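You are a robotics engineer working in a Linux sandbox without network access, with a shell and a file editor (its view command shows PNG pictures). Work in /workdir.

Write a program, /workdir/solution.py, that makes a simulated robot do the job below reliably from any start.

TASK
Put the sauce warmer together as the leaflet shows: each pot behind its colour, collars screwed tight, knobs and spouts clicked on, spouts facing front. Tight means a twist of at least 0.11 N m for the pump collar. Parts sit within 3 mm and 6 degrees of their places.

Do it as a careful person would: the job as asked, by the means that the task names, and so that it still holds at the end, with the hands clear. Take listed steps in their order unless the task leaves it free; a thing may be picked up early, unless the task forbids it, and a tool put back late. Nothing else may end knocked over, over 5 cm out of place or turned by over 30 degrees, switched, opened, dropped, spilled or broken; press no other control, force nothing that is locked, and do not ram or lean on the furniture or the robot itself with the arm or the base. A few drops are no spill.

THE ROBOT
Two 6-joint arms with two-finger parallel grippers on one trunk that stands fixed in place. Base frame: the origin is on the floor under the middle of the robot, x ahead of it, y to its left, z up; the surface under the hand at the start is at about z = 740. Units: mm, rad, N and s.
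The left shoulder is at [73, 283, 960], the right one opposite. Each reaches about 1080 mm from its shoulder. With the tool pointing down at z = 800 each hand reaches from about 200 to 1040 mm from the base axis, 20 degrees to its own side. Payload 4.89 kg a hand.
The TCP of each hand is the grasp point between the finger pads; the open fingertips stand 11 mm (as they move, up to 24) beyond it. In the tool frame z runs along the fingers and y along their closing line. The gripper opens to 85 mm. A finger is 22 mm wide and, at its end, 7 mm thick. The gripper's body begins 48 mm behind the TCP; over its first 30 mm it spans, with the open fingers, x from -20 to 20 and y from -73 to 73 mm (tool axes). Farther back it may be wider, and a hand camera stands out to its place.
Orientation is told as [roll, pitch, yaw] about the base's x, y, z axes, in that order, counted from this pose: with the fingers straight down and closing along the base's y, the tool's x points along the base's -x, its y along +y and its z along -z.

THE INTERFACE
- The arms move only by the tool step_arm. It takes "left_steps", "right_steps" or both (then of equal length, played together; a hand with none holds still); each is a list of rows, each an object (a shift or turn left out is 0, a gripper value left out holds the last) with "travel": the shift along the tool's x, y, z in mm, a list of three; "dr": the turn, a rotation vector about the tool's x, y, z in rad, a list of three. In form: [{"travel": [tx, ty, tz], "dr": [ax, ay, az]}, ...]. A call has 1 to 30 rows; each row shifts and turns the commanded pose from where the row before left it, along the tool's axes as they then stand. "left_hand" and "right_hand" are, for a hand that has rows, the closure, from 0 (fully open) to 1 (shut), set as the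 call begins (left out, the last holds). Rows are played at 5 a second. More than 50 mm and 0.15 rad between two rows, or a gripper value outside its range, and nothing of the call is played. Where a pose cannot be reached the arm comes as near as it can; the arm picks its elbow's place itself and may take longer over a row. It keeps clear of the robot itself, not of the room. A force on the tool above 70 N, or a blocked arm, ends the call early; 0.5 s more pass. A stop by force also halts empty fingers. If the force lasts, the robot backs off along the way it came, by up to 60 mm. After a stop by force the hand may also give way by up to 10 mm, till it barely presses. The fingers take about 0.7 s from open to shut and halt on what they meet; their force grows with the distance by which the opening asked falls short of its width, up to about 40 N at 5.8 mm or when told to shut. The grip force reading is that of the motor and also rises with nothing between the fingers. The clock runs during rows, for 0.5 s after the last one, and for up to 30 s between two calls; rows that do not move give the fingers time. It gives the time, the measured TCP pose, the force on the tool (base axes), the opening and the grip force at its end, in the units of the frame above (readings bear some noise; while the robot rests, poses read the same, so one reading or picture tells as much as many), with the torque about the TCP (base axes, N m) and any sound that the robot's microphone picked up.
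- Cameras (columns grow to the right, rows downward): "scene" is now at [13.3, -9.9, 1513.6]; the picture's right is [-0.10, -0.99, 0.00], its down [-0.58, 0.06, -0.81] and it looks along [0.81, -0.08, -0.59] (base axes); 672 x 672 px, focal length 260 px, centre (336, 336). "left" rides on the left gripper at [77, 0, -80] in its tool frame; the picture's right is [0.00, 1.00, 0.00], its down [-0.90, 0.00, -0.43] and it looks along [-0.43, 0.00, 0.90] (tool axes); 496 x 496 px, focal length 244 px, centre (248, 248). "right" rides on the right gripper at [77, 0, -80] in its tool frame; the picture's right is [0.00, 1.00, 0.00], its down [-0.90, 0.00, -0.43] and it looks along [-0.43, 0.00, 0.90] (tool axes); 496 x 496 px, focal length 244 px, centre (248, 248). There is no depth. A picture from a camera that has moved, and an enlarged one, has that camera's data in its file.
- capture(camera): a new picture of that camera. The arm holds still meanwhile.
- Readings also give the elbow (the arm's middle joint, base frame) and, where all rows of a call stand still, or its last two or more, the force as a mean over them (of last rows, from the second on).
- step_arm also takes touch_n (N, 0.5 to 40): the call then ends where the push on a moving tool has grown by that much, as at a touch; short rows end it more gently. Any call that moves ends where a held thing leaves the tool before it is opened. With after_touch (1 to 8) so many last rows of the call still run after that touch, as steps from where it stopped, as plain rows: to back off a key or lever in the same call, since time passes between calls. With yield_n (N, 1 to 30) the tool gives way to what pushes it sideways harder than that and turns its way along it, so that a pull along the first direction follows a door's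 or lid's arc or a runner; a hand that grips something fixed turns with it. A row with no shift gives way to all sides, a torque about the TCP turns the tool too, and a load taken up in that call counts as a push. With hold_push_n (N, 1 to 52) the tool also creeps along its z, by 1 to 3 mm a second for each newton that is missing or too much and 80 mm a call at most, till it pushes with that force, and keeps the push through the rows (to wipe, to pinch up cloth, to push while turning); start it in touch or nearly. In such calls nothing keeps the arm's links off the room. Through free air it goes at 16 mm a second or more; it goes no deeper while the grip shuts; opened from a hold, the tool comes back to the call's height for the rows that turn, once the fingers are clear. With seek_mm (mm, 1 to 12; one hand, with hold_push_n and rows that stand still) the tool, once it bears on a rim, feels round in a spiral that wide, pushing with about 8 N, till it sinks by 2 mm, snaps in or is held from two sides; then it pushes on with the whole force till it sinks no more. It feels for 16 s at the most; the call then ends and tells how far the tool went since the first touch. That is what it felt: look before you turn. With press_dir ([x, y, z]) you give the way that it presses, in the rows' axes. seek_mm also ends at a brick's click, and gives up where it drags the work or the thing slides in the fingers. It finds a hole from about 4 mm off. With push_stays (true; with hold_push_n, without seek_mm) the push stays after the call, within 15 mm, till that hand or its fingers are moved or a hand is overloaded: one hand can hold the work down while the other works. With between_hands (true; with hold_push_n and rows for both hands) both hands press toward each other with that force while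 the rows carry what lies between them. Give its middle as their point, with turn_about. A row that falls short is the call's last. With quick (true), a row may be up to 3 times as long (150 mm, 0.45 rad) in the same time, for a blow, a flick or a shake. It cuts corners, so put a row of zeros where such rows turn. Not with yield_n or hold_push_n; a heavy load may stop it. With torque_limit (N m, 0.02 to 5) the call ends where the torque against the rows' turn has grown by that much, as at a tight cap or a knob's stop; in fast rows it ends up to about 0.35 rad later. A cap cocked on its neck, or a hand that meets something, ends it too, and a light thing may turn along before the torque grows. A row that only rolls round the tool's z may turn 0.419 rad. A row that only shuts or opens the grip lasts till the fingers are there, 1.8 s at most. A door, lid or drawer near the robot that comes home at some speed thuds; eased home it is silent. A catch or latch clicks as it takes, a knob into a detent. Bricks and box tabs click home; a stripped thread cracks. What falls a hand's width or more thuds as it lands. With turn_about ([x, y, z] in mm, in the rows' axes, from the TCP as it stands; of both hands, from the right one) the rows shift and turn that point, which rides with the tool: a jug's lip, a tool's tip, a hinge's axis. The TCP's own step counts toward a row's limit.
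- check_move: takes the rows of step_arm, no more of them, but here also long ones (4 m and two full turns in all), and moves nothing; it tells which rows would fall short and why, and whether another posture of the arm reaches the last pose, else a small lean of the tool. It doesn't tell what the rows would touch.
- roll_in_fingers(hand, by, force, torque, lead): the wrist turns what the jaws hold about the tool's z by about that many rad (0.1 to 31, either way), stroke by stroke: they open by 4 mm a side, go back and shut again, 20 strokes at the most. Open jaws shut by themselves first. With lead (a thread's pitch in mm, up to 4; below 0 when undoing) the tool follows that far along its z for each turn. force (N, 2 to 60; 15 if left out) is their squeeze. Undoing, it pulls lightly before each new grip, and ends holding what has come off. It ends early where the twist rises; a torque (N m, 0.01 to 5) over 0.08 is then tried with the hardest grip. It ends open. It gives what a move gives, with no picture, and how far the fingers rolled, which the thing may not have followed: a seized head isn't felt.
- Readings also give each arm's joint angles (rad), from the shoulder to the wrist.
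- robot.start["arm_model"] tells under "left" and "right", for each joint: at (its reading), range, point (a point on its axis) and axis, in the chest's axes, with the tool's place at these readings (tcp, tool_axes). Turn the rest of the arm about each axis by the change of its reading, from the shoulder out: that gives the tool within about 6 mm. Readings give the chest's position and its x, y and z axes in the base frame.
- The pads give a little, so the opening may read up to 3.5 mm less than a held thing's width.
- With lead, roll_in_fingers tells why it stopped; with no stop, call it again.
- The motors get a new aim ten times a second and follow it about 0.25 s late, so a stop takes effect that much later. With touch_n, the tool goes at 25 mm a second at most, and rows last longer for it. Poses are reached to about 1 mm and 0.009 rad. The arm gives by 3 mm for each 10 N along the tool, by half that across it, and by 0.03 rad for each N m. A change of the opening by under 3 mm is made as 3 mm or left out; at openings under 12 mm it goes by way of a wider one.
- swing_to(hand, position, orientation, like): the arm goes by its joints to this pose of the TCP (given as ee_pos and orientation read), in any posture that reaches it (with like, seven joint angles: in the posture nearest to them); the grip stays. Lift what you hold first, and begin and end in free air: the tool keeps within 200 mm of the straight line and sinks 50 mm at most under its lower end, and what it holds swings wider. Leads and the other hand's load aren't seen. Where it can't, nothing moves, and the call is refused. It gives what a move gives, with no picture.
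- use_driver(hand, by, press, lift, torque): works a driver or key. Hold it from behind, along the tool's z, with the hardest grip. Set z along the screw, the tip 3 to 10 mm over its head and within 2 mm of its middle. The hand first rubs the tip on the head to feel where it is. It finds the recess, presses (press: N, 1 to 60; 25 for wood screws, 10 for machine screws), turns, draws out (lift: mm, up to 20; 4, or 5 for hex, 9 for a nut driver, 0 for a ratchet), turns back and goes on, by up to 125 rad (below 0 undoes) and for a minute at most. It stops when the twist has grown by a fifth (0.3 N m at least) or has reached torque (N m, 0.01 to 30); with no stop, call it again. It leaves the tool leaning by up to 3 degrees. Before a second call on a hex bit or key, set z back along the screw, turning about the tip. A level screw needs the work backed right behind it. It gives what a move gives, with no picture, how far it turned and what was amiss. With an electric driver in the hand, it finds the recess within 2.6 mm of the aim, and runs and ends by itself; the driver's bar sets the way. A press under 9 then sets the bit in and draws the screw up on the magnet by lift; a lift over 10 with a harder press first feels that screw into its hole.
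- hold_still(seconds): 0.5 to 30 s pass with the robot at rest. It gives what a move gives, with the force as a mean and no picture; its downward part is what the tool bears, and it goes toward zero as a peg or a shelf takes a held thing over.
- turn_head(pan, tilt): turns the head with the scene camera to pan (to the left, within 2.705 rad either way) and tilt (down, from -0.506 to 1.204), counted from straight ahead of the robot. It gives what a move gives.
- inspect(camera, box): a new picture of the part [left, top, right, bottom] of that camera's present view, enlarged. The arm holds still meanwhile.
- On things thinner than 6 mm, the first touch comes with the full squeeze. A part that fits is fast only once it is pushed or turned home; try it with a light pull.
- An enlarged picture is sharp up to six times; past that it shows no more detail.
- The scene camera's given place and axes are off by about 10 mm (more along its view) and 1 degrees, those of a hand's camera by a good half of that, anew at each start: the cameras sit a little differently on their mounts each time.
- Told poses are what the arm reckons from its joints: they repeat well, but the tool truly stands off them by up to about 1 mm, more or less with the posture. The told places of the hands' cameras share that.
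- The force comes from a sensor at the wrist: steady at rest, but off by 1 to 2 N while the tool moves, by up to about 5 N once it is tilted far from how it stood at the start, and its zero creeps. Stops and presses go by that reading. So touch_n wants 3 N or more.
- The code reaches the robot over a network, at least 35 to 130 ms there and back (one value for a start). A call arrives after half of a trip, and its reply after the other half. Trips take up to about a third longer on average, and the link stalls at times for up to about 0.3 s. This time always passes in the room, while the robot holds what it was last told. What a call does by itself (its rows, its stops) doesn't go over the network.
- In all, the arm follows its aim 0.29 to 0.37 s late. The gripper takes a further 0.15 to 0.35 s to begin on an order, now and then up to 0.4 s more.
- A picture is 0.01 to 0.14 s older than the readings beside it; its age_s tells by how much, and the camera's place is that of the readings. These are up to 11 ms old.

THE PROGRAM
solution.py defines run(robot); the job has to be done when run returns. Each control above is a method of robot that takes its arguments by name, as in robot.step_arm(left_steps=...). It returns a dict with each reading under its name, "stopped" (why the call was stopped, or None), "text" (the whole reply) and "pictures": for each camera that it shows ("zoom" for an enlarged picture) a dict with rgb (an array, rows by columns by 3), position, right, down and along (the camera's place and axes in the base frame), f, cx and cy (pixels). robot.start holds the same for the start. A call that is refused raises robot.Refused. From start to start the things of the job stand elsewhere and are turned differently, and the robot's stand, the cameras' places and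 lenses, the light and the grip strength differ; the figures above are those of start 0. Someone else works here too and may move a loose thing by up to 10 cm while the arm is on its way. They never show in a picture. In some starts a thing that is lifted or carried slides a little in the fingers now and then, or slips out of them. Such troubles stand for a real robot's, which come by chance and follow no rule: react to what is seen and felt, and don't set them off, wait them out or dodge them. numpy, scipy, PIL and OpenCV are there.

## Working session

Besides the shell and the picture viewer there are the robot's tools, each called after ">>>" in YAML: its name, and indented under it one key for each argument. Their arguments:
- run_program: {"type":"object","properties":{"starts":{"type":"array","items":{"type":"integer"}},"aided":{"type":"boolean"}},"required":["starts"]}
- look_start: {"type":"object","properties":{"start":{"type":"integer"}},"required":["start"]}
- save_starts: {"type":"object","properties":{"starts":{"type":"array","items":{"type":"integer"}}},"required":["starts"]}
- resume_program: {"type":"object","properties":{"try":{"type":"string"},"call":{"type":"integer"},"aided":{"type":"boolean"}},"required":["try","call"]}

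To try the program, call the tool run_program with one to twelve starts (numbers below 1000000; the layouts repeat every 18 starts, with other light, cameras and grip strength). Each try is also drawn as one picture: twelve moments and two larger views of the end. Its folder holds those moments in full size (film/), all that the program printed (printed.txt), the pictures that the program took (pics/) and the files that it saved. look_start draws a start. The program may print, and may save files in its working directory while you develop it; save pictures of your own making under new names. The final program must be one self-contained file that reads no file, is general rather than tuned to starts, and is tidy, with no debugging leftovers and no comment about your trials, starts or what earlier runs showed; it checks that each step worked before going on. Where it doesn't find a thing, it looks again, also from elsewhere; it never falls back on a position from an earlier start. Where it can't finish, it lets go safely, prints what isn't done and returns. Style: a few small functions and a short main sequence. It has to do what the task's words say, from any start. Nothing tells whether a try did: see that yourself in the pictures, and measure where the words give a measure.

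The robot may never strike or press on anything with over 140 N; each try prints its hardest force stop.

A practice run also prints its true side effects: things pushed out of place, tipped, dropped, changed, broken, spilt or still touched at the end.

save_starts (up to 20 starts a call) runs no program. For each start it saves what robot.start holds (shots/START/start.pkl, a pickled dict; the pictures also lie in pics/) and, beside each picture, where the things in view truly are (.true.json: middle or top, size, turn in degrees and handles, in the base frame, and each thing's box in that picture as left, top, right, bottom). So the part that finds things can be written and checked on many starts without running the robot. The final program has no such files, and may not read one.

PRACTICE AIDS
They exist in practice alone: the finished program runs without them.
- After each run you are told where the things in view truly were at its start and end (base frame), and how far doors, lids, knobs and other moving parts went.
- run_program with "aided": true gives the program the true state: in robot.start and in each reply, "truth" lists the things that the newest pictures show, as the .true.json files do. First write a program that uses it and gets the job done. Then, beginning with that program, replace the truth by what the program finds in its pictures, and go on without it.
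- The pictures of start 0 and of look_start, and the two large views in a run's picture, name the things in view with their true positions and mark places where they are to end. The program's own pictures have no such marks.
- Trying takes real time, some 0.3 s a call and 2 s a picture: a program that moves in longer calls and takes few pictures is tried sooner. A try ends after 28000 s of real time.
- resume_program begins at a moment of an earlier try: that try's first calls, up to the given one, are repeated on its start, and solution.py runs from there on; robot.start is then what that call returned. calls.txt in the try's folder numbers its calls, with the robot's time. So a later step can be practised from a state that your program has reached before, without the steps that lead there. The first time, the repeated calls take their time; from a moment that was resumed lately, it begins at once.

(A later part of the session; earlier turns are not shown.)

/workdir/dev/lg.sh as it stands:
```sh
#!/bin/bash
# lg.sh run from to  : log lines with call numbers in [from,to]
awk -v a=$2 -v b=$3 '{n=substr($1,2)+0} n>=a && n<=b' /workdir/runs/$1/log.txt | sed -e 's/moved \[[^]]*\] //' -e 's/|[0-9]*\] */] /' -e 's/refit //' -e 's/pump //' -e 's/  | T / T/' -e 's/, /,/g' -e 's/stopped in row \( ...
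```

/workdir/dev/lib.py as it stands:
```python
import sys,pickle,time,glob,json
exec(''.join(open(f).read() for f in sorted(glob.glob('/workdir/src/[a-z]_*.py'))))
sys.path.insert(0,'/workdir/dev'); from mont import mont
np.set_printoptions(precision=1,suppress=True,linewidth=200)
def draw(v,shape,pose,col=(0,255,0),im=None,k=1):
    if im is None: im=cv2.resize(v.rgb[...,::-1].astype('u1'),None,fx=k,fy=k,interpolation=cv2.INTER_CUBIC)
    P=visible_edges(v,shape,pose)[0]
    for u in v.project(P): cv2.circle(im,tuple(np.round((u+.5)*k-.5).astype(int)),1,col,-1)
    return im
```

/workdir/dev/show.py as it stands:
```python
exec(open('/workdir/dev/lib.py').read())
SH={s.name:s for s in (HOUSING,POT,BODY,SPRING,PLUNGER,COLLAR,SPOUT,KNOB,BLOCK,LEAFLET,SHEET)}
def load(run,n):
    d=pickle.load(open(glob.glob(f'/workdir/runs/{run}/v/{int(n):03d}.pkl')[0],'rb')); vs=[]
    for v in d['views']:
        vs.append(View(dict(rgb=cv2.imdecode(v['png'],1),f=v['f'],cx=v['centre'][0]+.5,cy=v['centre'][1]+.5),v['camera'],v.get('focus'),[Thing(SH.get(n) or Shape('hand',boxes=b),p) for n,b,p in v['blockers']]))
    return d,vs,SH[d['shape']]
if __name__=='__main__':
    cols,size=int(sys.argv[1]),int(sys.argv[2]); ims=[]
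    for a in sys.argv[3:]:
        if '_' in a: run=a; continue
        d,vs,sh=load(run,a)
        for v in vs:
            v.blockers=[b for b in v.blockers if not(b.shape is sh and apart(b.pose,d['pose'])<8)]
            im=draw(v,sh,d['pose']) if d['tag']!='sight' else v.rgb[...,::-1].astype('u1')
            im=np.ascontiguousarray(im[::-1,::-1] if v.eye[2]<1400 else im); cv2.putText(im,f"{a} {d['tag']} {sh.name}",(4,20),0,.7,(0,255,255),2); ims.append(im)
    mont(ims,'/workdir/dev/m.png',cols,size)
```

>>> run_program:
  starts: [42,43,44,45,46,47,48,49,50,51,52,53]

```text
start 42: the program ran to its end; ended at 1126 s after 566 calls; force stops 0; side effects: none; picture: runs/030_start42/film.png
truly, at the start (base frame, mm): sauce warmer housing middle [864.0, -17.0, 780.0], turned -85.0 degrees; brown sauce pot middle [842.0, -227.0, 790.0], turned -93.0 degrees; pump body middle [940.0, 358.0, 801.0], turned 127.0 degrees; pump spring middle [651.0, 147.0, 775.0], turned -103.0 degrees; plunger middle [765.0, 273.0, 786.0], turned -92.0 degrees; orange sauce pot middle [878.0, 201.0, 790.0], turned -113.0 degrees; pump body middle [932.0, -358.0, 801.0], turned 86.0 degrees; pump spring middle [755.0, 108.0, 775.0], turned 106.0 degrees; plunger middle [749.0, -245.0, 786.0], turned -88.0 degrees; pump collar middle [675.0, 51.0, 748.0], turned 106.0 degrees; spout middle [741.0, 326.0, 785.0], turned -92.0 degrees; pump knob middle [674.0, 201.0, 753.0], turned -115.0 degrees; pump collar middle [724.0, -36.0, 748.0], turned 23.0 degrees; spout middle [725.0, -298.0, 785.0], turned -88.0 degrees; pump knob middle [682.0, -133.0, 753.0], turned -115.0 degrees; draining block middle [749.0, -245.0, 768.0], turned -88.0 degrees
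truly, at the end (base frame, mm): sauce warmer housing middle [864.0, -17.0, 780.0], turned -85.0 degrees; brown sauce pot middle [859.0, 44.0, 802.0], turned -106.0 degrees; pump body middle [860.0, 45.0, 819.0], turned -85.0 degrees; pump spring middle [871.0, -76.0, 797.0], turned -119.0 degrees; plunger middle [860.0, 45.0, 874.0], turned -114.0 degrees; orange sauce pot middle [871.0, -76.0, 802.0], turned -139.0 degrees; pump body middle [871.0, -76.0, 819.0], turned -85.0 degrees; pump spring middle [860.0, 44.0, 797.0], turned 95.0 degrees; plunger middle [872.0, -75.0, 874.0], turned -70.0 degrees; pump collar middle [860.0, 45.0, 876.0], turned 111.0 degrees; spout middle [800.0, 40.0, 878.0], turned -85.0 degrees; pump knob middle [872.0, -75.0, 918.0], turned -142.0 degrees; pump collar middle [871.0, -76.0, 876.0], turned 13.0 degrees; spout middle [812.0, -81.0, 878.0], turned -85.0 degrees; pump knob middle [860.0, 45.0, 918.0], turned -94.0 degrees

start 43: the program ran to its end; ended at 966 s after 478 calls; force stops 0; side effects: none; picture: runs/030_start43/film.png
truly, at the start (base frame, mm): sauce warmer housing middle [819.0, 52.0, 780.0], turned -92.0 degrees; brown sauce pot middle [934.0, -207.0, 790.0], turned -94.0 degrees; pump body middle [677.0, 450.0, 801.0], turned 178.0 degrees; pump spring middle [663.0, 325.0, 775.0], turned -98.0 degrees; plunger middle [778.0, 310.0, 786.0], turned -82.0 degrees; orange sauce pot middle [903.0, 293.0, 790.0], turned -91.0 degrees; pump body middle [879.0, -402.0, 801.0], turned -124.0 degrees; pump spring middle [870.0, -125.0, 775.0], turned -68.0 degrees; plunger middle [777.0, -240.0, 786.0], turned -78.0 degrees; pump collar middle [683.0, 183.0, 748.0], turned 124.0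 degrees; spout middle [746.0, 358.0, 785.0], turned -82.0 degrees; pump knob middle [690.0, 274.0, 753.0], turned -69.0 degrees; pump collar middle [692.0, 27.0, 748.0], turned -18.0 degrees; spout middle [762.0, -296.0, 785.0], turned -78.0 degrees; pump knob middle [670.0, -141.0, 753.0], turned 179.0 degrees; draining block middle [778.0, 310.0, 768.0], turned -82.0 degrees
truly, at the end (base frame, mm): sauce warmer housing middle [819.0, 52.0, 780.0], turned -92.0 degrees; brown sauce pot middle [821.0, 111.0, 802.0], turned -84.0 degrees; pump body middle [820.0, 111.0, 819.0], turned -92.0 degrees; pump spring middle [821.0, 111.0, 797.0], turned -81.0 degrees; plunger middle [820.0, 111.0, 874.0], turned -78.0 degrees; orange sauce pot middle [818.0, -8.0, 802.0], turned -110.0 degrees; pump body middle [819.0, -8.0, 819.0], turned -92.0 degrees; pump spring middle [819.0, -7.0, 797.0], turned -122.0 degrees; plunger middle [819.0, -8.0, 874.0], turned -63.0 degrees; pump collar middle [820.0, 111.0, 876.0], turned 121.0 degrees; spout middle [761.0, 113.0, 878.0], turned -92.0 degrees; pump knob middle [820.0, 111.0, 918.0], turned -72.0 degrees; pump collar middle [819.0, -8.0, 876.0], turned -20.0 degrees; spout middle [759.0, -6.0, 878.0], turned -92.0 degrees; pump knob middle [819.0, -8.0, 918.0], turned 175.0 degrees

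start 44: the program ran to its end; ended at 1081 s after 561 calls; force stops 0; side effects: none; picture: runs/030_start44/film.png
truly, at the start (base frame, mm): sauce warmer housing middle [814.0, 127.0, 780.0], turned -87.0 degrees; brown sauce pot middle [862.0, -122.0, 790.0], turned -92.0 degrees; pump body middle [920.0, 474.0, 801.0], turned -9.0 degrees; pump spring middle [925.0, 179.0, 775.0], turned 7.0 degrees; plunger middle [785.0, 354.0, 786.0], turned -98.0 degrees; orange sauce pot middle [891.0, 344.0, 790.0], turned -99.0 degrees; pump body middle [793.0, -277.0, 801.0], turned -179.0 degrees; pump spring middle [709.0, 0.0, 775.0], turned 72.0 degrees; plunger middle [698.0, -127.0, 786.0], turned -108.0 degrees; pump collar middle [661.0, 190.0, 748.0], turned -110.0 degrees; spout middle [766.0, 409.0, 785.0], turned -98.0 degrees; pump knob middle [718.0, 304.0, 753.0], turned 90.0 degrees; pump collar middle [694.0, 82.0, 748.0], turned -100.0 degrees; spout middle [658.0, -169.0, 785.0], turned -108.0 degrees; pump knob middle [630.0, 80.0, 753.0], turned 60.0 degrees; draining block middle [698.0, -127.0, 768.0], turned -108.0 degrees
truly, at the end (base frame, mm): sauce warmer housing middle [814.0, 127.0, 780.0], turned -87.0 degrees; brown sauce pot middle [812.0, 187.0, 802.0], turned -71.0 degrees; pump body middle [813.0, 187.0, 819.0], turned -86.0 degrees; pump spring middle [817.0, 64.0, 797.0], turned 25.0 degrees; plunger middle [813.0, 187.0, 874.0], turned -102.0 degrees; orange sauce pot middle [818.0, 66.0, 802.0], turned -112.0 degrees; pump body middle [818.0, 65.0, 819.0], turned -90.0 degrees; pump spring middle [812.0, 187.0, 797.0], turned 69.0 degrees; plunger middle [818.0, 65.0, 874.0], turned -89.0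 degrees; pump collar middle [818.0, 65.0, 876.0], turned -109.0 degrees; spout middle [758.0, 62.0, 878.0], turned -84.0 degrees; pump knob middle [813.0, 187.0, 918.0], turned 92.0 degrees; pump collar middle [813.0, 187.0, 876.0], turned -111.0 degrees; spout middle [753.0, 183.0, 878.0], turned -87.0 degrees; pump knob middle [818.0, 65.0, 918.0], turned 65.0 degrees
Trouble with the right spout: the spout does not turn to the front.

start 45: the program ran to its end; ended at 1166 s after 566 calls; force stops 0; side effects: none; picture: runs/030_start45/film.png
truly, at the start (base frame, mm): sauce warmer housing middle [876.0, 48.0, 780.0], turned -76.0 degrees; brown sauce pot middle [916.0, -160.0, 790.0], turned -93.0 degrees; pump body middle [946.0, 426.0, 801.0], turned 91.0 degrees; pump spring middle [698.0, 53.0, 775.0], turned 171.0 degrees; plunger middle [840.0, 304.0, 786.0], turned -87.0 degrees; orange sauce pot middle [978.0, 291.0, 790.0], turned -84.0 degrees; pump body middle [993.0, -316.0, 801.0], turned 87.0 degrees; pump spring middle [735.0, -409.0, 775.0], turned 117.0 degrees; plunger middle [770.0, -242.0, 786.0], turned -89.0 degrees; pump collar middle [705.0, 124.0, 748.0], turned -180.0 degrees; spout middle [812.0, 354.0, 785.0], turned -87.0 degrees; pump knob middle [684.0, 189.0, 753.0], turned -134.0 degrees; pump collar middle [702.0, -53.0, 748.0], turned -72.0 degrees; spout middle [745.0, -294.0, 785.0], turned -89.0 degrees; pump knob middle [694.0, -139.0, 753.0], turned -95.0 degrees; draining block middle [770.0, -242.0, 768.0], turned -89.0 degrees
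truly, at the end (base frame, mm): sauce warmer housing middle [876.0, 48.0, 780.0], turned -76.0 degrees; brown sauce pot middle [863.0, 105.0, 802.0], turned -79.0 degrees; pump body middle [863.0, 106.0, 819.0], turned -76.0 degrees; pump spring middle [863.0, 105.0, 797.0], turned 149.0 degrees; plunger middle [863.0, 106.0, 874.0], turned -107.0 degrees; orange sauce pot middle [890.0, -11.0, 802.0], turned -101.0 degrees; pump body middle [890.0, -11.0, 819.0], turned -77.0 degrees; plunger middle [890.0, -11.0, 874.0], turned -62.0 degrees; pump collar middle [863.0, 106.0, 876.0], turned -165.0 degrees; spout middle [805.0, 92.0, 878.0], turned -76.0 degrees; pump knob middle [863.0, 106.0, 918.0], turned -137.0 degrees; pump collar middle [890.0, -11.0, 876.0], turned -69.0 degrees; spout middle [832.0, -25.0, 878.0], turned -76.0 degrees; pump knob middle [890.0, -11.0, 918.0], turned -79.0 degrees

start 46: the program did not end by itself; ended at 243 s after 146 calls; force stops 0; side effects: none; picture: runs/030_start46/film.png
truly, at the start (base frame, mm): sauce warmer housing middle [875.0, 20.0, 780.0], turned -92.0 degrees; brown sauce pot middle [907.0, -197.0, 790.0], turned -93.0 degrees; pump body middle [889.0, 481.0, 801.0], turned -76.0 degrees; pump spring middle [1053.0, 303.0, 775.0], turned -63.0 degrees; plunger middle [794.0, 326.0, 786.0], turned -80.0 degrees; orange sauce pot middle [907.0, 276.0, 790.0], turned -87.0 degrees; pump body middle [977.0, -421.0, 801.0], turned 4.0 degrees; pump spring middle [954.0, -295.0, 775.0], turned 34.0 degrees; plunger middle [777.0, -234.0, 786.0], turned -75.0 degrees; pump collar middle [720.0, 83.0, 748.0], turned -68.0 degrees; spout middle [759.0, 372.0, 785.0], turned -80.0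 degrees; pump knob middle [686.0, 214.0, 753.0], turned 2.0 degrees; pump collar middle [736.0, -16.0, 748.0], turned -122.0 degrees; spout middle [765.0, -291.0, 785.0], turned -75.0 degrees; pump knob middle [676.0, -85.0, 753.0], turned -98.0 degrees; draining block middle [777.0, -234.0, 768.0], turned -75.0 degrees
truly, at the end (base frame, mm): sauce warmer housing middle [875.0, 20.0, 780.0], turned -92.0 degrees; brown sauce pot middle [878.0, 79.0, 802.0], turned -95.0 degrees; pump body middle [889.0, 481.0, 801.0], turned -76.0 degrees; pump spring middle [1053.0, 303.0, 775.0], turned -63.0 degrees; plunger middle [794.0, 326.0, 786.0], turned -80.0 degrees; orange sauce pot middle [872.0, -40.0, 802.0], turned -101.0 degrees; pump body middle [977.0, -421.0, 801.0], turned 4.0 degrees; pump spring middle [954.0, -295.0, 775.0], turned 34.0 degrees; plunger middle [777.0, -234.0, 786.0], turned -75.0 degrees; pump collar middle [720.0, 83.0, 748.0], turned -68.0 degrees; spout middle [759.0, 372.0, 785.0], turned -80.0 degrees; pump knob middle [686.0, 214.0, 753.0], turned 2.0 degrees; pump collar middle [736.0, -16.0, 748.0], turned -122.0 degrees; spout middle [765.0, -291.0, 785.0], turned -75.0 degrees; pump knob middle [676.0, -85.0, 753.0], turned -98.0 degrees
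Trouble with the left pump body: the fingers do not hold the pump body.

start 47: the program ran to its end; ended at 1185 s after 599 calls; force stops 0; side effects: none; picture: runs/030_start47/film.png
truly, at the start (base frame, mm): sauce warmer housing middle [836.0, 102.0, 780.0], turned -79.0 degrees; brown sauce pot middle [890.0, -130.0, 790.0], turned 21.0 degrees; pump body middle [912.0, 467.0, 801.0], turned 59.0 degrees; pump spring middle [613.0, 305.0, 775.0], turned 83.0 degrees; plunger middle [782.0, 392.0, 786.0], turned -99.0 degrees; orange sauce pot middle [901.0, 330.0, 790.0], turned -95.0 degrees; pump body middle [947.0, -282.0, 801.0], turned -129.0 degrees; pump spring middle [801.0, -210.0, 775.0], turned 48.0 degrees; plunger middle [743.0, -137.0, 786.0], turned -91.0 degrees; pump collar middle [699.0, 226.0, 748.0], turned -65.0 degrees; spout middle [765.0, 447.0, 785.0], turned -99.0 degrees; pump knob middle [617.0, 139.0, 753.0], turned -82.0 degrees; pump collar middle [649.0, 15.0, 748.0], turned 163.0 degrees; spout middle [717.0, -188.0, 785.0], turned -91.0 degrees; pump knob middle [655.0, -73.0, 753.0], turned -98.0 degrees; draining block middle [782.0, 392.0, 768.0], turned -99.0 degrees
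truly, at the end (base frame, mm): sauce warmer housing middle [836.0, 102.0, 780.0], turned -79.0 degrees; brown sauce pot middle [826.0, 161.0, 802.0], turned 32.0 degrees; pump body middle [826.0, 160.0, 819.0], turned -79.0 degrees; pump spring middle [826.0, 160.0, 797.0], turned 101.0 degrees; plunger middle [827.0, 160.0, 874.0], turned -108.0 degrees; orange sauce pot middle [848.0, 43.0, 802.0], turned -163.0 degrees; pump body middle [849.0, 43.0, 819.0], turned -79.0 degrees; plunger middle [849.0, 44.0, 874.0], turned -81.0 degrees; pump collar middle [826.0, 160.0, 876.0], turned -69.0 degrees; spout middle [768.0, 149.0, 878.0], turned -79.0 degrees; pump knob middle [827.0, 160.0, 918.0], turned -70.0 degrees; pump collar middle [849.0, 43.0, 876.0], turned 174.0 degrees; spout middle [790.0, 32.0, 878.0], turned -79.0 degrees; pump knob middle [849.0, 44.0, 918.0], turned -86.0 degrees
Trouble with the right pump body: the fingers do not hold the pump body.
Trouble with the left collar: the fingers do not hold the collar.

start 48: the program ran to its end; ended at 1088 s after 539 calls; force stops 0; side effects: none; picture: runs/030_start48/film.png
truly, at the start (base frame, mm): sauce warmer housing middle [873.0, 32.0, 780.0], turned -77.0 degrees; brown sauce pot middle [923.0, -219.0, 790.0], turned -110.0 degrees; pump body middle [901.0, 483.0, 801.0], turned -5.0 degrees; pump spring middle [822.0, 443.0, 775.0], turned 161.0 degrees; plunger middle [809.0, 285.0, 786.0], turned -95.0 degrees; orange sauce pot middle [914.0, 292.0, 790.0], turned -120.0 degrees; pump body middle [790.0, -364.0, 801.0], turned 117.0 degrees; pump spring middle [669.0, 15.0, 775.0], turned 74.0 degrees; plunger middle [798.0, -208.0, 786.0], turned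 -84.0 degrees; pump collar middle [690.0, 83.0, 748.0], turned -73.0 degrees; spout middle [787.0, 338.0, 785.0], turned -95.0 degrees; pump knob middle [727.0, 215.0, 753.0], turned -67.0 degrees; pump collar middle [742.0, 21.0, 748.0], turned -91.0 degrees; spout middle [778.0, -262.0, 785.0], turned -84.0 degrees; pump knob middle [725.0, -112.0, 753.0], turned -145.0 degrees; draining block middle [809.0, 285.0, 768.0], turned -95.0 degrees
truly, at the end (base frame, mm): sauce warmer housing middle [873.0, 32.0, 780.0], turned -77.0 degrees; brown sauce pot middle [861.0, 90.0, 802.0], turned -98.0 degrees; pump body middle [862.0, 89.0, 819.0], turned -77.0 degrees; pump spring middle [888.0, -26.0, 797.0], turned 161.0 degrees; plunger middle [862.0, 89.0, 874.0], turned -107.0 degrees; orange sauce pot middle [888.0, -26.0, 802.0], turned -146.0 degrees; pump body middle [889.0, -25.0, 819.0], turned -79.0 degrees; pump spring middle [861.0, 90.0, 797.0], turned 89.0 degrees; plunger middle [889.0, -25.0, 874.0], turned -62.0 degrees; pump collar middle [862.0, 89.0, 876.0], turned -60.0 degrees; spout middle [804.0, 76.0, 878.0], turned -77.0 degrees; pump knob middle [862.0, 89.0, 918.0], turned -70.0 degrees; pump collar middle [889.0, -25.0, 876.0], turned -93.0 degrees; spout middle [830.0, -38.0, 878.0], turned -77.0 degrees; pump knob middle [889.0, -25.0, 918.0], turned -133.0 degrees

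start 49: the program ran to its end; ended at 1551 s after 856 calls; force stops 0; side effects: none; picture: runs/030_start49/film.png
truly, at the start (base frame, mm): sauce warmer housing middle [853.0, -24.0, 780.0], turned -73.0 degrees; brown sauce pot middle [880.0, -243.0, 790.0], turned -98.0 degrees; pump body middle [963.0, 364.0, 801.0], turned 14.0 degrees; pump spring middle [817.0, 366.0, 775.0], turned 132.0 degrees; plunger middle [714.0, 262.0, 786.0], turned -77.0 degrees; orange sauce pot middle [863.0, 208.0, 790.0], turned 10.0 degrees; pump body middle [893.0, -404.0, 801.0], turned 124.0 degrees; pump spring middle [626.0, -182.0, 775.0], turned -164.0 degrees; plunger middle [766.0, -307.0, 786.0], turned -96.0 degrees; pump collar middle [642.0, 0.0, 748.0], turned -104.0 degrees; spout middle [677.0, 306.0, 785.0], turned -77.0 degrees; pump knob middle [639.0, 139.0, 753.0], turned -72.0 degrees; pump collar middle [667.0, -61.0, 748.0], turned 172.0 degrees; spout middle [735.0, -355.0, 785.0], turned -96.0 degrees; pump knob middle [678.0, -198.0, 753.0], turned -56.0 degrees; draining block middle [714.0, 262.0, 768.0], turned -77.0 degrees
truly, at the end (base frame, mm): sauce warmer housing middle [853.0, -24.0, 780.0], turned -73.0 degrees; brown sauce pot middle [836.0, 34.0, 802.0], turned -103.0 degrees; pump body middle [837.0, 34.0, 819.0], turned -73.0 degrees; pump spring middle [837.0, 35.0, 797.0], turned 130.0 degrees; plunger middle [838.0, 34.0, 874.0], turned -88.0 degrees; orange sauce pot middle [871.0, -82.0, 802.0], turned -17.0 degrees; pump body middle [872.0, -83.0, 819.0], turned -75.0 degrees; plunger middle [872.0, -83.0, 874.0], turned -76.0 degrees; pump collar middle [872.0, -83.0, 876.0], turned -115.0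 degrees; spout middle [780.0, 16.0, 878.0], turned -73.0 degrees; pump knob middle [838.0, 34.0, 918.0], turned -69.0 degrees; pump collar middle [837.0, 34.0, 876.0], turned -171.0 degrees; spout middle [813.0, -98.0, 878.0], turned -75.0 degrees; pump knob middle [872.0, -83.0, 918.0], turned -61.0 degrees
Trouble with the right spout: the spout does not turn to the front.
Trouble with the right spout: the spout does not turn to the front.
Trouble with the right spout: the spout does not turn to the front.
Trouble with the right spout: the spout does not turn to the front.
Trouble with the right spout: the spout does not turn to the front.
Trouble with the right spout: the spout does not turn to the front.
Trouble with the left knob: the knob is not where it was.

start 50: the program ran to its end; ended at 1091 s after 531 calls; force stops 0; side effects: none; picture: runs/030_start50/film.png
truly, at the start (base frame, mm): sauce warmer housing middle [847.0, -24.0, 780.0], turned -90.0 degrees; brown sauce pot middle [887.0, -246.0, 790.0], turned -94.0 degrees; pump body middle [698.0, 430.0, 801.0], turned -119.0 degrees; pump spring middle [837.0, 351.0, 775.0], turned 122.0 degrees; plunger middle [768.0, 232.0, 786.0], turned -79.0 degrees; orange sauce pot middle [903.0, 225.0, 790.0], turned -71.0 degrees; pump body middle [882.0, -377.0, 801.0], turned 25.0 degrees; pump spring middle [738.0, -163.0, 775.0], turned -58.0 degrees; plunger middle [751.0, -313.0, 786.0], turned -99.0 degrees; pump collar middle [708.0, 20.0, 748.0], turned -74.0 degrees; spout middle [733.0, 278.0, 785.0], turned -79.0 degrees; pump knob middle [630.0, 137.0, 753.0], turned -36.0 degrees; pump collar middle [796.0, -187.0, 748.0], turned -89.0 degrees; spout middle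 [717.0, -360.0, 785.0], turned -99.0 degrees; pump knob middle [632.0, -133.0, 753.0], turned -67.0 degrees; draining block middle [768.0, 232.0, 768.0], turned -79.0 degrees
truly, at the end (base frame, mm): sauce warmer housing middle [847.0, -24.0, 780.0], turned -90.0 degrees; brown sauce pot middle [848.0, 35.0, 802.0], turned -81.0 degrees; pump body middle [849.0, 35.0, 819.0], turned -89.0 degrees; pump spring middle [849.0, 34.0, 797.0], turned 94.0 degrees; plunger middle [849.0, 35.0, 874.0], turned -88.0 degrees; orange sauce pot middle [849.0, -84.0, 802.0], turned -86.0 degrees; pump body middle [850.0, -85.0, 819.0], turned -90.0 degrees; pump spring middle [850.0, -84.0, 797.0], turned -66.0 degrees; plunger middle [850.0, -85.0, 874.0], turned -91.0 degrees; pump collar middle [849.0, 35.0, 876.0], turned -71.0 degrees; spout middle [789.0, 34.0, 878.0], turned -89.0 degrees; pump knob middle [849.0, 35.0, 918.0], turned -35.0 degrees; pump collar middle [850.0, -85.0, 876.0], turned -135.0 degrees; spout middle [790.0, -85.0, 878.0], turned -90.0 degrees; pump knob middle [850.0, -85.0, 918.0], turned -69.0 degrees
Trouble with the left collar: the collar is not where it was.

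start 51: the program ran to its end; ended at 1044 s after 515 calls; force stops 0; side effects: none; picture: runs/030_start51/film.png
truly, at the start (base frame, mm): sauce warmer housing middle [894.0, 176.0, 780.0], turned -103.0 degrees; brown sauce pot middle [952.0, -42.0, 790.0], turned -97.0 degrees; pump body middle [958.0, 596.0, 801.0], turned 149.0 degrees; pump spring middle [674.0, 66.0, 775.0], turned -125.0 degrees; plunger middle [829.0, 421.0, 786.0], turned -97.0 degrees; orange sauce pot middle [935.0, 408.0, 790.0], turned -82.0 degrees; pump body middle [883.0, -247.0, 801.0], turned -41.0 degrees; pump spring middle [774.0, -188.0, 775.0], turned -130.0 degrees; plunger middle [842.0, -68.0, 786.0], turned -94.0 degrees; pump collar middle [745.0, 266.0, 748.0], turned 58.0 degrees; spout middle [810.0, 476.0, 785.0], turned -97.0 degrees; pump knob middle [663.0, 374.0, 753.0], turned -98.0 degrees; pump collar middle [701.0, 192.0, 748.0], turned 171.0 degrees; spout middle [813.0, -117.0, 785.0], turned -94.0 degrees; pump knob middle [767.0, 2.0, 753.0], turned -11.0 degrees; draining block middle [842.0, -68.0, 768.0], turned -94.0 degrees
truly, at the end (base frame, mm): sauce warmer housing middle [894.0, 176.0, 780.0], turned -103.0 degrees; brown sauce pot middle [907.0, 234.0, 802.0], turned -92.0 degrees; pump body middle [907.0, 234.0, 819.0], turned -102.0 degrees; plunger middle [907.0, 235.0, 874.0], turned -103.0 degrees; orange sauce pot middle [882.0, 117.0, 802.0], turned -109.0 degrees; pump body middle [883.0, 116.0, 819.0], turned -102.0 degrees; plunger middle [883.0, 116.0, 874.0], turned -87.0 degrees; pump collar middle [907.0, 234.0, 876.0], turned 61.0 degrees; spout middle [824.0, 129.0, 878.0], turned -103.0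 degrees; pump knob middle [883.0, 116.0, 918.0], turned -111.0 degrees; pump collar middle [883.0, 116.0, 876.0], turned 160.0 degrees; spout middle [849.0, 247.0, 878.0], turned -105.0 degrees; pump knob middle [907.0, 235.0, 918.0], turned -24.0 degrees

start 52: the program ran to its end; ended at 1055 s after 528 calls; force stops 0; side effects: none; picture: runs/030_start52/film.png
truly, at the start (base frame, mm): sauce warmer housing middle [872.0, 90.0, 780.0], turned -90.0 degrees; brown sauce pot middle [881.0, -105.0, 790.0], turned -78.0 degrees; pump body middle [968.0, 502.0, 801.0], turned -68.0 degrees; pump spring middle [895.0, 246.0, 775.0], turned -24.0 degrees; plunger middle [817.0, 329.0, 786.0], turned -95.0 degrees; orange sauce pot middle [922.0, 334.0, 790.0], turned -98.0 degrees; pump body middle [917.0, -270.0, 801.0], turned 34.0 degrees; pump spring middle [765.0, -296.0, 775.0], turned 41.0 degrees; plunger middle [753.0, -176.0, 786.0], turned -101.0 degrees; pump collar middle [705.0, 184.0, 748.0], turned 52.0 degrees; spout middle [796.0, 383.0, 785.0], turned -95.0 degrees; pump knob middle [722.0, 292.0, 753.0], turned 159.0 degrees; pump collar middle [734.0, 66.0, 748.0], turned -97.0 degrees; spout middle [718.0, -223.0, 785.0], turned -101.0 degrees; pump knob middle [688.0, 4.0, 753.0], turned -89.0 degrees; draining block middle [753.0, -176.0, 768.0], turned -101.0 degrees
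truly, at the end (base frame, mm): sauce warmer housing middle [872.0, 90.0, 780.0], turned -90.0 degrees; brown sauce pot middle [873.0, 149.0, 802.0], turned -66.0 degrees; pump body middle [874.0, 149.0, 819.0], turned -89.0 degrees; pump spring middle [874.0, 149.0, 797.0], turned 67.0 degrees; plunger middle [874.0, 149.0, 874.0], turned -106.0 degrees; orange sauce pot middle [873.0, 30.0, 802.0], turned -117.0 degrees; pump body middle [874.0, 29.0, 819.0], turned -91.0 degrees; pump spring middle [874.0, 30.0, 797.0], turned 45.0 degrees; plunger middle [874.0, 29.0, 874.0], turned -90.0 degrees; pump collar middle [874.0, 149.0, 876.0], turned 51.0 degrees; spout middle [814.0, 149.0, 878.0], turned -90.0 degrees; pump knob middle [874.0, 149.0, 918.0], turned 159.0 degrees; pump collar middle [874.0, 29.0, 876.0], turned -98.0 degrees; spout middle [814.0, 30.0, 878.0], turned -90.0 degrees; pump knob middle [874.0, 29.0, 918.0], turned -89.0 degrees

start 53: the program ran to its end; ended at 946 s after 510 calls; force stops 0; side effects: none; picture: runs/030_start53/film.png
truly, at the start (base frame, mm): sauce warmer housing middle [857.0, 148.0, 780.0], turned -94.0 degrees; brown sauce pot middle [889.0, -77.0, 790.0], turned -119.0 degrees; pump body middle [892.0, 563.0, 801.0], turned 60.0 degrees; pump spring middle [962.0, 88.0, 775.0], turned 148.0 degrees; plunger middle [841.0, 387.0, 786.0], turned -90.0 degrees; orange sauce pot middle [932.0, 355.0, 790.0], turned -90.0 degrees; pump body middle [936.0, -276.0, 801.0], turned -81.0 degrees; pump spring middle [1017.0, -78.0, 775.0], turned -44.0 degrees; plunger middle [764.0, -145.0, 786.0], turned -102.0 degrees; pump collar middle [691.0, 165.0, 748.0], turned -75.0 degrees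; spout middle [816.0, 439.0, 785.0], turned -90.0 degrees; pump knob middle [718.0, 279.0, 753.0], turned -116.0 degrees; pump collar middle [690.0, 64.0, 748.0], turned -76.0 degrees; spout middle [728.0, -190.0, 785.0], turned -102.0 degrees; pump knob middle [689.0, -6.0, 753.0], turned -77.0 degrees; draining block middle [764.0, -145.0, 768.0], turned -102.0 degrees
truly, at the end (base frame, mm): sauce warmer housing middle [857.0, 148.0, 780.0], turned -94.0 degrees; brown sauce pot middle [862.0, 207.0, 802.0], turned -112.0 degrees; pump body middle [862.0, 208.0, 819.0], turned -95.0 degrees; plunger middle [862.0, 209.0, 874.0], turned -110.0 degrees; orange sauce pot middle [853.0, 88.0, 802.0], turned -82.0 degrees; pump body middle [853.0, 88.0, 819.0], turned -93.0 degrees; plunger middle [853.0, 88.0, 874.0], turned -78.0 degrees; pump collar middle [862.0, 208.0, 876.0], turned -78.0 degrees; spout middle [803.0, 213.0, 878.0], turned -94.0 degrees; pump knob middle [862.0, 209.0, 918.0], turned -120.0 degrees; pump collar middle [853.0, 88.0, 876.0], turned -65.0 degrees; spout middle [794.0, 92.0, 878.0], turned -94.0 degrees; pump knob middle [853.0, 88.0, 918.0], turned -67.0 degrees
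Trouble with the right spring: a spring is nowhere to be seen.
```

```bash
cd /workdir; tail -32 runs/030_start46/log.txt | cut -c1-220; tail -5 runs/030_start46/calls.txt; cat runs/030_start46/printed.txt | tail; grep -h -E "^\S+ (housing|leaflet)" runs/030_start*/log.txt | cut -c1-150
```

```text
[111|212] > pick_up left cost 0.3 tilt 0.25 world 0.25 w28 at [  0.  -0. 104.] yaw -0.01 spin 0.0 (887.0,480.1,740.0 y14.3 l0.2)
[112|217]    . l 1 hand=0.51 [893.0, 478.8, 946.5] F [0.0, -0.3, -0.7] M -0.01 w 42.2 
[113|220]    . l 8 [881.6, 480.7, 961.9] F [0.9, 0.0, 0.3] M -0.03 w 42.2 
[114|220]   refit pump body 42 (887.2,479.9,740.0 y14.3 l0.2) moved [ 0.2  -0.22 -0.03] q0.89 
[115|221]    . l 4 [881.5, 480.1, 900.9] F [0.4, 0.1, 0.4] M -0.01 w 42.2 
[116|221]   refit pump body 43 (887.2,480.4,740.1 y14.1 l0.2) moved [-0.    0.54  0.05] q0.85 
[117|223]    . l 2 [881.5, 480.8, 900.8] F [0.4, 0.4, 0.5] M -0.02 w 42.2 
[118|226]    . l 13 touch=4 [881.6, 480.9, 866.8] F [0.2, 0.2, 1.1] M -0.02 w 42.2 
[119|228]    . l 1 hand=1.0 [881.9, 481.0, 866.9] F [0.2, -1.0, 0.1] M 0.0 w 26.6 
[120|229]    . l 4 [881.7, 481.2, 897.1] F [0.6, 0.3, 0.0] M -0.05 w 0.0 stopped in row 4 (left hand): the held thing left the tool
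[120|229] !!! TROUBLE the fingers do not hold the pump body
[120|229] > back_off 
[121|231]    . l 1 hand=0.81 [881.6, 481.3, 897.3] F [0.4, 0.2, -0.1] M -0.05 w 15.9 
[122|233]    . l 5 [881.6, 481.2, 937.2] F [0.3, -0.1, 0.0] M -0.04 w 15.9 
[123|237]    . l 19 [380.4, 599.8, 1054.0] F [0.8, -0.3, -0.1] M -0.01 w 15.9 
[124|237] > review 
[125|237]   refit housing 44 (874.7,19.9,739.5 y-2.4 l0.1) moved [ 0.17 -0.04  0.03] q0.98 
[126|237]   refit draining block 45 (793.9,326.1,739.9 y9.7 l0.0) moved [-0.06 -0.01 -0.06] q0.90 
[127|237]   refit draining block 46 (773.8,-233.1,740.0 y14.2 l0.0) moved [-0.06  0.15 -0.  ] q0.80 
[128|237]   refit pump body 47 (972.8,-421.5,740.0 y6.9 l0.1) moved [-0.22  0.01  0.03] q0.83 
[129|237]   refit spring 48 (951.5,-295.7,740.0 y-0.0 l0.1) moved [-0.98  0.38 -0.03] q0.88 
[130|237]   refit spring 49 (1053.5,302.4,740.0 y0.0 l0.0) moved [0.83 0.34 0.02] q0.85 
[131|237]   refit plunger 50 (773.9,-233.0,744.0 y14.3 l0.0) moved [ 0.04 -0.01 -0.01] q0.90 
[132|237]   refit plunger 51 (793.9,326.2,744.0 y9.6 l0.0) moved [ 0.01 -0.   -0.01] q0.95 
[133|237]   refit collar 52 (735.0,-14.9,740.0 y0.2 l0.0) moved [ 0.12  0.01 -0.03] q1.00 
[134|237]   refit collar 53 (718.6,83.8,740.0 y-0.0 l0.0) moved [0.11 0.02 0.01] q0.98 
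[135|237]   refit spout 54 (785.0,377.4,764.0 y9.8 l0.1) moved [-0.12 -0.07  0.01] q0.89 
[136|237]   refit spout 55 (786.6,-283.5,764.0 y14.4 l0.1) moved [-0.13  0.11  0.01] q0.92 
[137|237]   refit knob 56 (674.2,-84.0,739.9 y-0.2 l0.1) moved [ 0.04 -0.02 -0.07] q0.94 
[138|237]   refit knob 57 (685.7,215.7,739.9 y0.2 l0.1) moved [ 0.07  0.02 -0.06] q0.97 
[138|237] > take_stock 
[146|237] sights [58, 59, 60, 61, 62, 63, 64, 65]
142 242.2 s inspect
143 242.4 s inspect
144 242.6 s inspect
145 242.7 s inspect
146 242.9 s inspect
Trouble with the left pump body: the fingers do not hold the pump body.
[5|10] housing 1 (876.0,-7.2,740.0 y4.9 l0.0) [0.8, 0.37, 0.27] blind 0
[25|56] leaflet 13 (970.9,8.8,740.0 y-1.6 l0.0) [0.85, 0.67, 0.32, 0.59]
[5|9] housing 1 (789.4,51.0,740.0 y-2.7 l0.0) [0.56, 0.3, 0.28] blind 0
[25|55] leaflet 13 (981.2,71.8,740.0 y0.5 l0.0) [0.95, 0.9, 0.51, 0.46]
[5|9] housing 1 (833.2,122.8,740.0 y3.6 l0.0) [0.8, 0.39, 0.37, 0.35] blind 2
[7|15] housing 2 (817.4,116.9,740.0 y3.6 l0.0) [0.71, 0.35, 0.34] blind 1
[10|27] housing 3 (808.6,113.1,740.0 y3.5 l0.0) [0.67, 0.32] blind 0
[31|78] leaflet 15 (983.1,49.7,740.0 y0.7 l0.0) [0.94, 0.55, 0.46, 0.61]
[5|10] housing 1 (859.3,52.5,740.0 y14.4 l0.0) [0.77, 0.31] blind 0
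[25|56] leaflet 13 (1032.0,-10.2,740.0 y5.0 l0.0) [0.73, 0.66, 0.42, 0.47]
[5|10] housing 1 (864.5,10.1,740.0 y-1.7 l0.0) [0.77] blind 1
[7|16] housing 2 (869.6,20.8,740.0 y-2.3 l0.0) [0.75, 0.36] blind 0
[27|61] leaflet 14 (1014.4,-32.8,740.0 y-5.4 l0.0) [0.94, 0.54, 0.65, 0.66]
[5|9] housing 1 (866.7,97.0,740.0 y10.8 l0.0) [0.76, 0.4, 0.3] blind 0
[25|55] leaflet 13 (973.6,126.5,740.0 y0.0 l0.0) [0.94, 0.5, 0.38, 0.53]
[5|9] housing 1 (865.3,37.6,740.0 y11.8 l0.0) [0.82, 0.28] blind 2
[7|15] housing 2 (881.7,28.6,740.0 y13.3 l0.0) [0.8, 0.35, 0.34] blind 1
[10|26] housing 3 (885.7,30.9,740.0 y13.2 l0.0) [0.73, 0.36, 0.33, 0.31] blind 0
[31|78] leaflet 15 (1025.1,-6.3,740.0 y5.7 l0.0) [0.52, 0.47, 0.34, 0.48]
[5|9] housing 1 (856.5,-23.7,740.0 y17.2 l0.0) [0.77, 0.27] blind 0
[25|55] leaflet 13 (979.5,42.7,740.0 y-0.2 l0.0) [0.8, 0.67, 0.52, 0.28]
[5|10] housing 1 (852.8,-17.2,740.0 y0.9 l0.0) [0.8, 0.37] blind 2
[7|16] housing 2 (849.2,-26.9,740.0 y0.8 l0.0) [0.65, 0.3] blind 1
[10|27] housing 3 (850.2,-16.5,740.0 y-0.0 l0.0) [0.73, 0.34, 0.33, 0.31] blind 0
[31|80] leaflet 15 (982.9,-10.6,740.0 y0.2 l0.0) [0.97, 0.65, 0.51, 0.47]
[5|8] housing 1 (886.2,153.4,740.0 y-12.0 l0.0) [0.72, 0.32, 0.3] blind 0
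[25|54] leaflet 13 (1030.6,206.5,740.0 y-1.0 l0.0) [0.7, 0.51, 0.74, 0.41]
[5|9] housing 1 (871.6,71.0,740.0 y-0.3 l0.0) [0.79, 0.38] blind 0
[25|56] leaflet 13 (1023.4,90.3,740.0 y3.3 l0.0) [0.96, 0.52, 0.96, 0.51]
[5|7] housing 1 (848.8,171.8,740.0 y-3.9 l0.0) [0.73, 0.41, 0.34] blind 0
[25|52] leaflet 13 (1015.2,203.4,740.0 y-3.3 l0.0) [0.89, 0.45, 0.44, 0.29]
```

```bash
cd /workdir && for s in 44 49; do echo == $s; awk '/install spout left/{f=1} f' runs/030_start$s/log.txt | grep -v TRUTH | sed -e 's/moved \[[^]]*\] //' | grep -E "refit (pump body|spout|housing)|TROUBLE|aim_spout|lay_hold|install" | cut -c1-170 | head -64; done
```

```text
== 44
[389|793] > install spout left
[392|799]   refit spout 118 (682.4,-176.7,764.1 y-18.0 l0.1) q0.80 
[394|800]   refit spout 119 (681.9,-176.8,764.2 y-18.1 l0.1) q0.86 
[401|812]   refit pump body 121 (812.5,186.4,757.7 y3.6 l0.1) q0.90 
[409|826]   refit spout 122 (778.6,185.2,857.0 y3.6 l0.1) q0.91 
[409|826] > aim_spout 
[411|828]   refit pump body 123 (812.3,187.0,757.7 y3.8 l0.1) q0.95 
[411|828]   refit spout 124 (778.3,184.9,857.0 y3.5 l0.0) q0.89 
[411|828] > install spout right
[414|832]   refit spout 125 (791.8,405.8,764.1 y-8.1 l0.1) q0.87 
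[416|834]   refit spout 126 (791.8,405.7,764.2 y-8.1 l0.1) q0.87 
[423|845]   refit pump body 128 (818.8,68.4,757.9 y3.9 l0.1) q0.92 
[432|876]   refit spout 129 (783.8,70.9,857.1 y2.7 l0.0) q0.92 
[432|876] > aim_spout 
[434|878]   refit pump body 130 (818.0,68.8,757.8 y4.2 l0.0) q0.83 
[434|878]   refit spout 131 (784.0,70.5,857.1 y2.6 l0.0) q0.83 
[434|878] > lay_hold spout
[437|882]   refit pump body 132 (818.1,68.9,758.0 y4.0 l0.1) q0.95 
[437|882]   refit spout 133 (783.9,70.6,857.4 y2.6 l0.1) q0.85 
[444|894]   refit pump body 134 (817.3,65.9,757.9 y4.9 l0.0) q0.87 
[444|894]   refit spout 135 (783.3,66.7,857.1 y4.2 l0.0) q0.89 
[444|894] > lay_hold spout
[447|898]   refit pump body 136 (817.3,66.0,757.8 y4.2 l0.0) q0.93 
[447|898]   refit spout 137 (783.2,66.7,857.3 y4.3 l0.0) q0.89 
[455|912]   refit pump body 138 (817.2,65.7,757.8 y4.9 l0.0) q0.86 
[455|912]   refit spout 139 (783.2,66.0,857.2 y5.0 l0.0) q0.88 
[455|912] > lay_hold spout
[458|916]   refit pump body 140 (817.4,65.4,757.9 y6.3 l0.0) q0.90 
[458|916]   refit spout 141 (783.2,65.6,857.3 y5.0 l0.0) q0.88 
[465|928]   refit pump body 142 (816.9,65.8,757.8 y6.7 l0.0) q0.88 
[465|928]   refit spout 143 (782.9,65.9,857.2 y5.2 l0.0) q0.93 
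[465|928] > lay_hold spout
[468|932]   refit pump body 144 (816.9,65.6,757.9 y6.6 l0.0) q0.87 
[468|932]   refit spout 145 (782.9,65.7,857.3 y5.3 l0.0) q0.87 
[473|942] !!! TROUBLE the spout does not turn to the front
[478|951]   refit housing 146 (814.0,127.4,740.2 y3.4 l0.1) q0.99 
[482|951] > install spout right
[482|951] > aim_spout 
[484|957]   refit pump body 151 (817.5,65.5,757.9 y6.9 l0.0) q0.89 
[484|957]   refit spout 152 (783.5,65.7,857.2 y5.2 l0.0) q0.87 
[484|957] > lay_hold spout
[487|962]   refit pump body 153 (817.3,65.5,758.0 y6.5 l0.0) q0.92 
[487|962]   refit spout 154 (783.2,65.8,857.4 y5.2 l0.0) q0.87 
[494|974]   refit pump body 155 (817.8,65.2,758.0 y7.3 l0.0) q0.86 
[494|974]   refit spout 156 (783.8,65.5,857.2 y5.2 l0.0) q0.91 
[494|974] > lay_hold spout
[497|978]   refit pump body 157 (817.7,65.4,757.9 y6.6 l0.0) q0.93 
[497|978]   refit spout 158 (783.6,65.6,857.4 y5.3 l0.0) q0.87 
[505|992]   refit pump body 159 (817.9,65.4,758.0 y7.2 l0.0) q0.89 
[505|992]   refit spout 160 (783.9,65.7,857.2 y5.1 l0.0) q0.93 
[505|992] > lay_hold spout
[508|996]   refit pump body 161 (818.3,65.4,758.0 y6.6 l0.0) q0.91 
[508|996]   refit spout 162 (784.0,65.7,857.4 y5.3 l0.0) q0.88 
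[515|1009]   refit pump body 163 (818.2,65.3,758.0 y6.9 l0.0) q0.87 
[515|1009]   refit spout 164 (784.1,65.1,857.3 y5.9 l0.0) q0.91 
[515|1009] > install knob left
[527|1028]   refit pump body 168 (812.7,186.9,757.8 y5.8 l0.1) q0.97 
[535|1040] > aim_spout 
[537|1042]   refit pump body 171 (813.1,187.2,758.0 y6.0 l0.1) q0.91 
[537|1042]   refit spout 172 (779.0,185.1,857.1 y3.4 l0.1) q0.91 
[537|1042] > install knob right
[549|1060]   refit pump body 177 (818.1,65.4,757.9 y7.6 l0.0) q0.85 
[557|1073] > aim_spout 
[559|1075]   refit pump body 180 (818.2,65.5,757.9 y8.0 l0.0) q0.88 
== 49
[410|832] > install spout left
[414|844]   refit spout 119 (702.1,312.1,764.1 y13.3 l0.0) q0.88 
[416|846]   refit spout 120 (702.0,312.4,764.1 y13.2 l0.1) q0.92 
[423|857]   refit pump body 122 (837.5,34.0,757.4 y17.0 l0.0) q0.90 
[431|870]   refit spout 123 (804.8,24.1,856.7 y17.3 l0.1) q0.96 
[431|870] > aim_spout 
[433|873]   refit pump body 124 (837.5,33.6,757.5 y15.9 l0.1) q0.91 
[433|873]   refit spout 125 (804.8,23.6,856.7 y17.1 l0.0) q0.93 
[433|873] > install spout right
[437|884]   refit spout 126 (760.7,-358.5,764.1 y-6.6 l0.0) q0.90 
[439|886]   refit spout 127 (760.8,-358.2,764.1 y-6.6 l0.0) q0.85 
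[446|896]   refit pump body 129 (873.3,-80.7,757.6 y17.7 l0.1) q0.83 
[454|926]   refit spout 130 (840.0,-86.9,856.8 y17.4 l0.1) q0.92 
[454|926] > aim_spout 
[456|928]   refit pump body 131 (873.4,-80.0,757.6 y18.3 l0.1) q0.85 
[456|928]   refit spout 132 (839.9,-86.9,856.9 y17.6 l0.0) q0.89 
[456|928] > lay_hold spout
[459|931]   refit pump body 133 (873.6,-80.4,757.8 y18.2 l0.2) q0.87 
[459|931]   refit spout 134 (839.8,-87.2,857.1 y17.5 l0.1) q0.90 
[466|944]   refit pump body 135 (873.1,-81.0,757.7 y17.9 l0.2) q0.85 
[466|944]   refit spout 136 (839.5,-87.9,857.0 y17.8 l0.0) q0.89 
[466|944] > lay_hold spout
[469|947]   refit pump body 137 (873.2,-81.4,757.7 y18.4 l0.1) q0.91 
[469|947]   refit spout 138 (839.5,-88.2,857.2 y17.6 l0.1) q0.91 
[476|960]   refit pump body 139 (872.7,-81.9,757.6 y18.5 l0.1) q0.85 
[476|960]   refit spout 140 (839.1,-89.4,857.1 y18.5 l0.0) q0.87 
[476|960] > lay_hold spout
[479|963]   refit pump body 141 (872.7,-82.0,757.6 y18.2 l0.1) q0.92 
[479|963]   refit spout 142 (839.0,-89.4,857.3 y18.5 l0.1) q0.89 
[486|974]   refit pump body 143 (872.1,-82.7,757.6 y18.7 l0.2) q0.88 
[486|974]   refit spout 144 (838.6,-90.9,857.2 y19.8 l0.0) q0.92 
[486|974] > lay_hold spout
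[489|978]   refit pump body 145 (872.2,-82.8,757.6 y18.9 l0.2) q0.90 
[489|978]   refit spout 146 (838.6,-91.0,857.4 y19.9 l0.1) q0.94 
[494|988] !!! TROUBLE the spout does not turn to the front
[499|996]   refit housing 147 (853.0,-23.6,740.4 y17.2 l0.1) q0.98 
[503|996] > install spout right
[503|996] > aim_spout 
[505|1002]   refit pump body 152 (872.2,-82.7,757.6 y18.5 l0.2) q0.89 
[505|1002]   refit spout 153 (838.5,-90.4,857.3 y18.9 l0.0) q0.86 
[505|1002] > lay_hold spout
[508|1006]   refit pump body 154 (872.0,-83.1,757.5 y18.4 l0.2) q0.88 
[508|1006]   refit spout 155 (838.1,-90.8,857.4 y18.9 l0.1) q0.91 
[515|1018]   refit pump body 156 (872.3,-83.3,757.7 y18.4 l0.3) q0.85 
[515|1018]   refit spout 157 (838.4,-90.7,857.4 y18.5 l0.0) q0.89 
[515|1018] > lay_hold spout
[518|1021]   refit pump body 158 (872.2,-82.9,757.7 y18.8 l0.3) q0.89 
[518|1021]   refit spout 159 (838.2,-90.4,857.5 y18.6 l0.1) q0.85 
[525|1033]   refit pump body 160 (872.3,-83.3,757.6 y19.1 l0.3) q0.84 
[525|1033]   refit spout 161 (838.4,-90.7,857.5 y18.7 l0.0) q0.91 
[525|1033] > lay_hold spout
[528|1036]   refit pump body 162 (871.8,-83.2,757.4 y19.6 l0.2) q0.88 
[528|1036]   refit spout 163 (837.8,-90.7,857.6 y18.8 l0.1) q0.89 
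[535|1049]   refit pump body 164 (872.1,-83.2,757.5 y19.4 l0.3) q0.82 
[535|1049]   refit spout 165 (838.2,-91.2,857.6 y19.5 l0.0) q0.90 
[535|1049] > lay_hold spout
[538|1052]   refit pump body 166 (871.9,-83.2,757.6 y19.6 l0.3) q0.88 
[538|1052]   refit spout 167 (837.9,-91.1,857.7 y19.5 l0.1) q0.89 
[543|1062] !!! TROUBLE the spout does not turn to the front
[548|1071]   refit housing 168 (853.0,-23.6,740.4 y17.2 l0.1) q0.98 
[552|1071] > install spout right
[552|1071] > aim_spout 
[554|1077]   refit pump body 173 (872.6,-82.8,757.5 y19.8 l0.3) q0.87 
[554|1077]   refit spout 174 (838.6,-90.5,857.6 y18.9 l0.0) q0.89 
```

```bash
cd /workdir && dev/lg.sh 030_start44 372 390 170 | grep -v TRUTH | grep -E "orient|stroke|refit|pump body"; dev/lg.sh 030_start44 420 432 200; echo; dev/lg.sh 030_start49 395 411 170 | grep -E "orient|stroke|pump body"; dev/lg.sh 030_start49 444 454 200; python3 dev/show.py 4 400 030_start44 127 128 129 130 030_start49 128 129 130 131
```

```text
[379] orient (818.5,68.1,757.8 y5.9 l0.0) turned 0 support 41 of 46
[379] > stroke collar by -0.04 
[389] orient (818.6,68.4,757.8 y3.9 l0.0) turned 0 support 40 of 46
[420] . l 4 [791.3,405.6,842.7] F [0.2,1.2,-0.3] M -0.01 w 8.6 
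[421] . l 17 [785.0,83.8,955.0] F [-0.2,0.9,-0.1] M 0.01 w 8.6 
[422] see_held spout 127 (784.3,84.0,907.0 y4.1 l0.4) q0.91 
[423] body 128 (818.8,68.4,757.9 y3.9 l0.1) q0.92 
[424] . l 4 [784.7,65.4,931.9] F [0.6,1.3,-0.1] M 0.0 w 8.6 
[425] . l 2 [785.1,65.7,924.3] F [0.9,1.6,0.5] M 0.0 w 8.6 
[426] . l 9 touch=4 [784.8,65.2,918.6] F [0.8,0.5,0.5] M 0.0 w 8.6 row5 TOUCH
[427] . l 3 hold=8 seek=4 [782.9,70.3,906.3] F [1.2,-0.3,7.5] M -0.02 w 8.6 the left tool went since the first touch: [-1.8,4.8,-0.8]
[428] . l 16 touch=32 [783.8,70.5,903.4] F [-1.9,0.7,3.5] M 0.0 w 8.6 heard: snap; row16 TOUCH
[429] . l 2 [783.8,70.5,903.4] F [0.4,0.7,-2.0] M -0.01 w 8.6 
[430] . l 1 hand=0.67 [783.9,70.4,904.2] F [0.2,0.6,0.5] M -0.01 w 28.1 
[431] . l 5 [784.0,70.6,964.0] F [1.4,0.1,0.0] M -0.01 w 28.1 
[432] spout 129 (783.8,70.9,857.1 y2.7 l0.0) q0.92 
[432] > aim_spout 

[399] > stroke collar by -0.60 0.23
[410] orient (873.3,-80.5,757.7 y17.7 l0.1) turned 0 support 37 of 46
[444] . r 15 [846.3,-108.0,955.3] F [-0.3,0.0,-0.3] M -0.01 w 8.8 
[445] see_held spout 128 (846.1,-108.1,907.4 y16.1 l0.2) q0.93 
[446] body 129 (873.3,-80.7,757.6 y17.7 l0.1) q0.83 
[447] . r 4 [840.4,-91.6,931.6] F [-0.1,0.2,0.1] M -0.01 w 8.8 
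[448] . r 2 [841.2,-90.3,924.4] F [0.1,0.6,0.1] M 0.0 w 8.8 
[449] . r 9 touch=4 [840.6,-90.9,918.8] F [-0.1,0.2,-0.6] M -0.02 w 8.8 row5 TOUCH
[450] . r 3 hold=8 seek=4 [838.0,-87.5,906.2] F [-3.7,2.2,6.9] M -0.02 w 8.8 the right tool went since the first touch: [-2.5,2.7,-0.7]
[451] . r 17 touch=32 [839.2,-87.2,904.4] F [-2.8,0.0,3.0] M -0.01 w 8.8 heard: snap; row17 TOUCH
[452] . r 1 hand=0.67 [840.3,-86.7,903.1] F [-1.3,0.1,0.0] M 0.01 w 27.6 
[453] . r 5 [840.0,-86.9,962.9] F [-0.7,0.4,0.1] M -0.02 w 27.6 
[454] spout 130 (840.0,-86.9,856.8 y17.4 l0.1) q0.92 
[454] > aim_spout 
```

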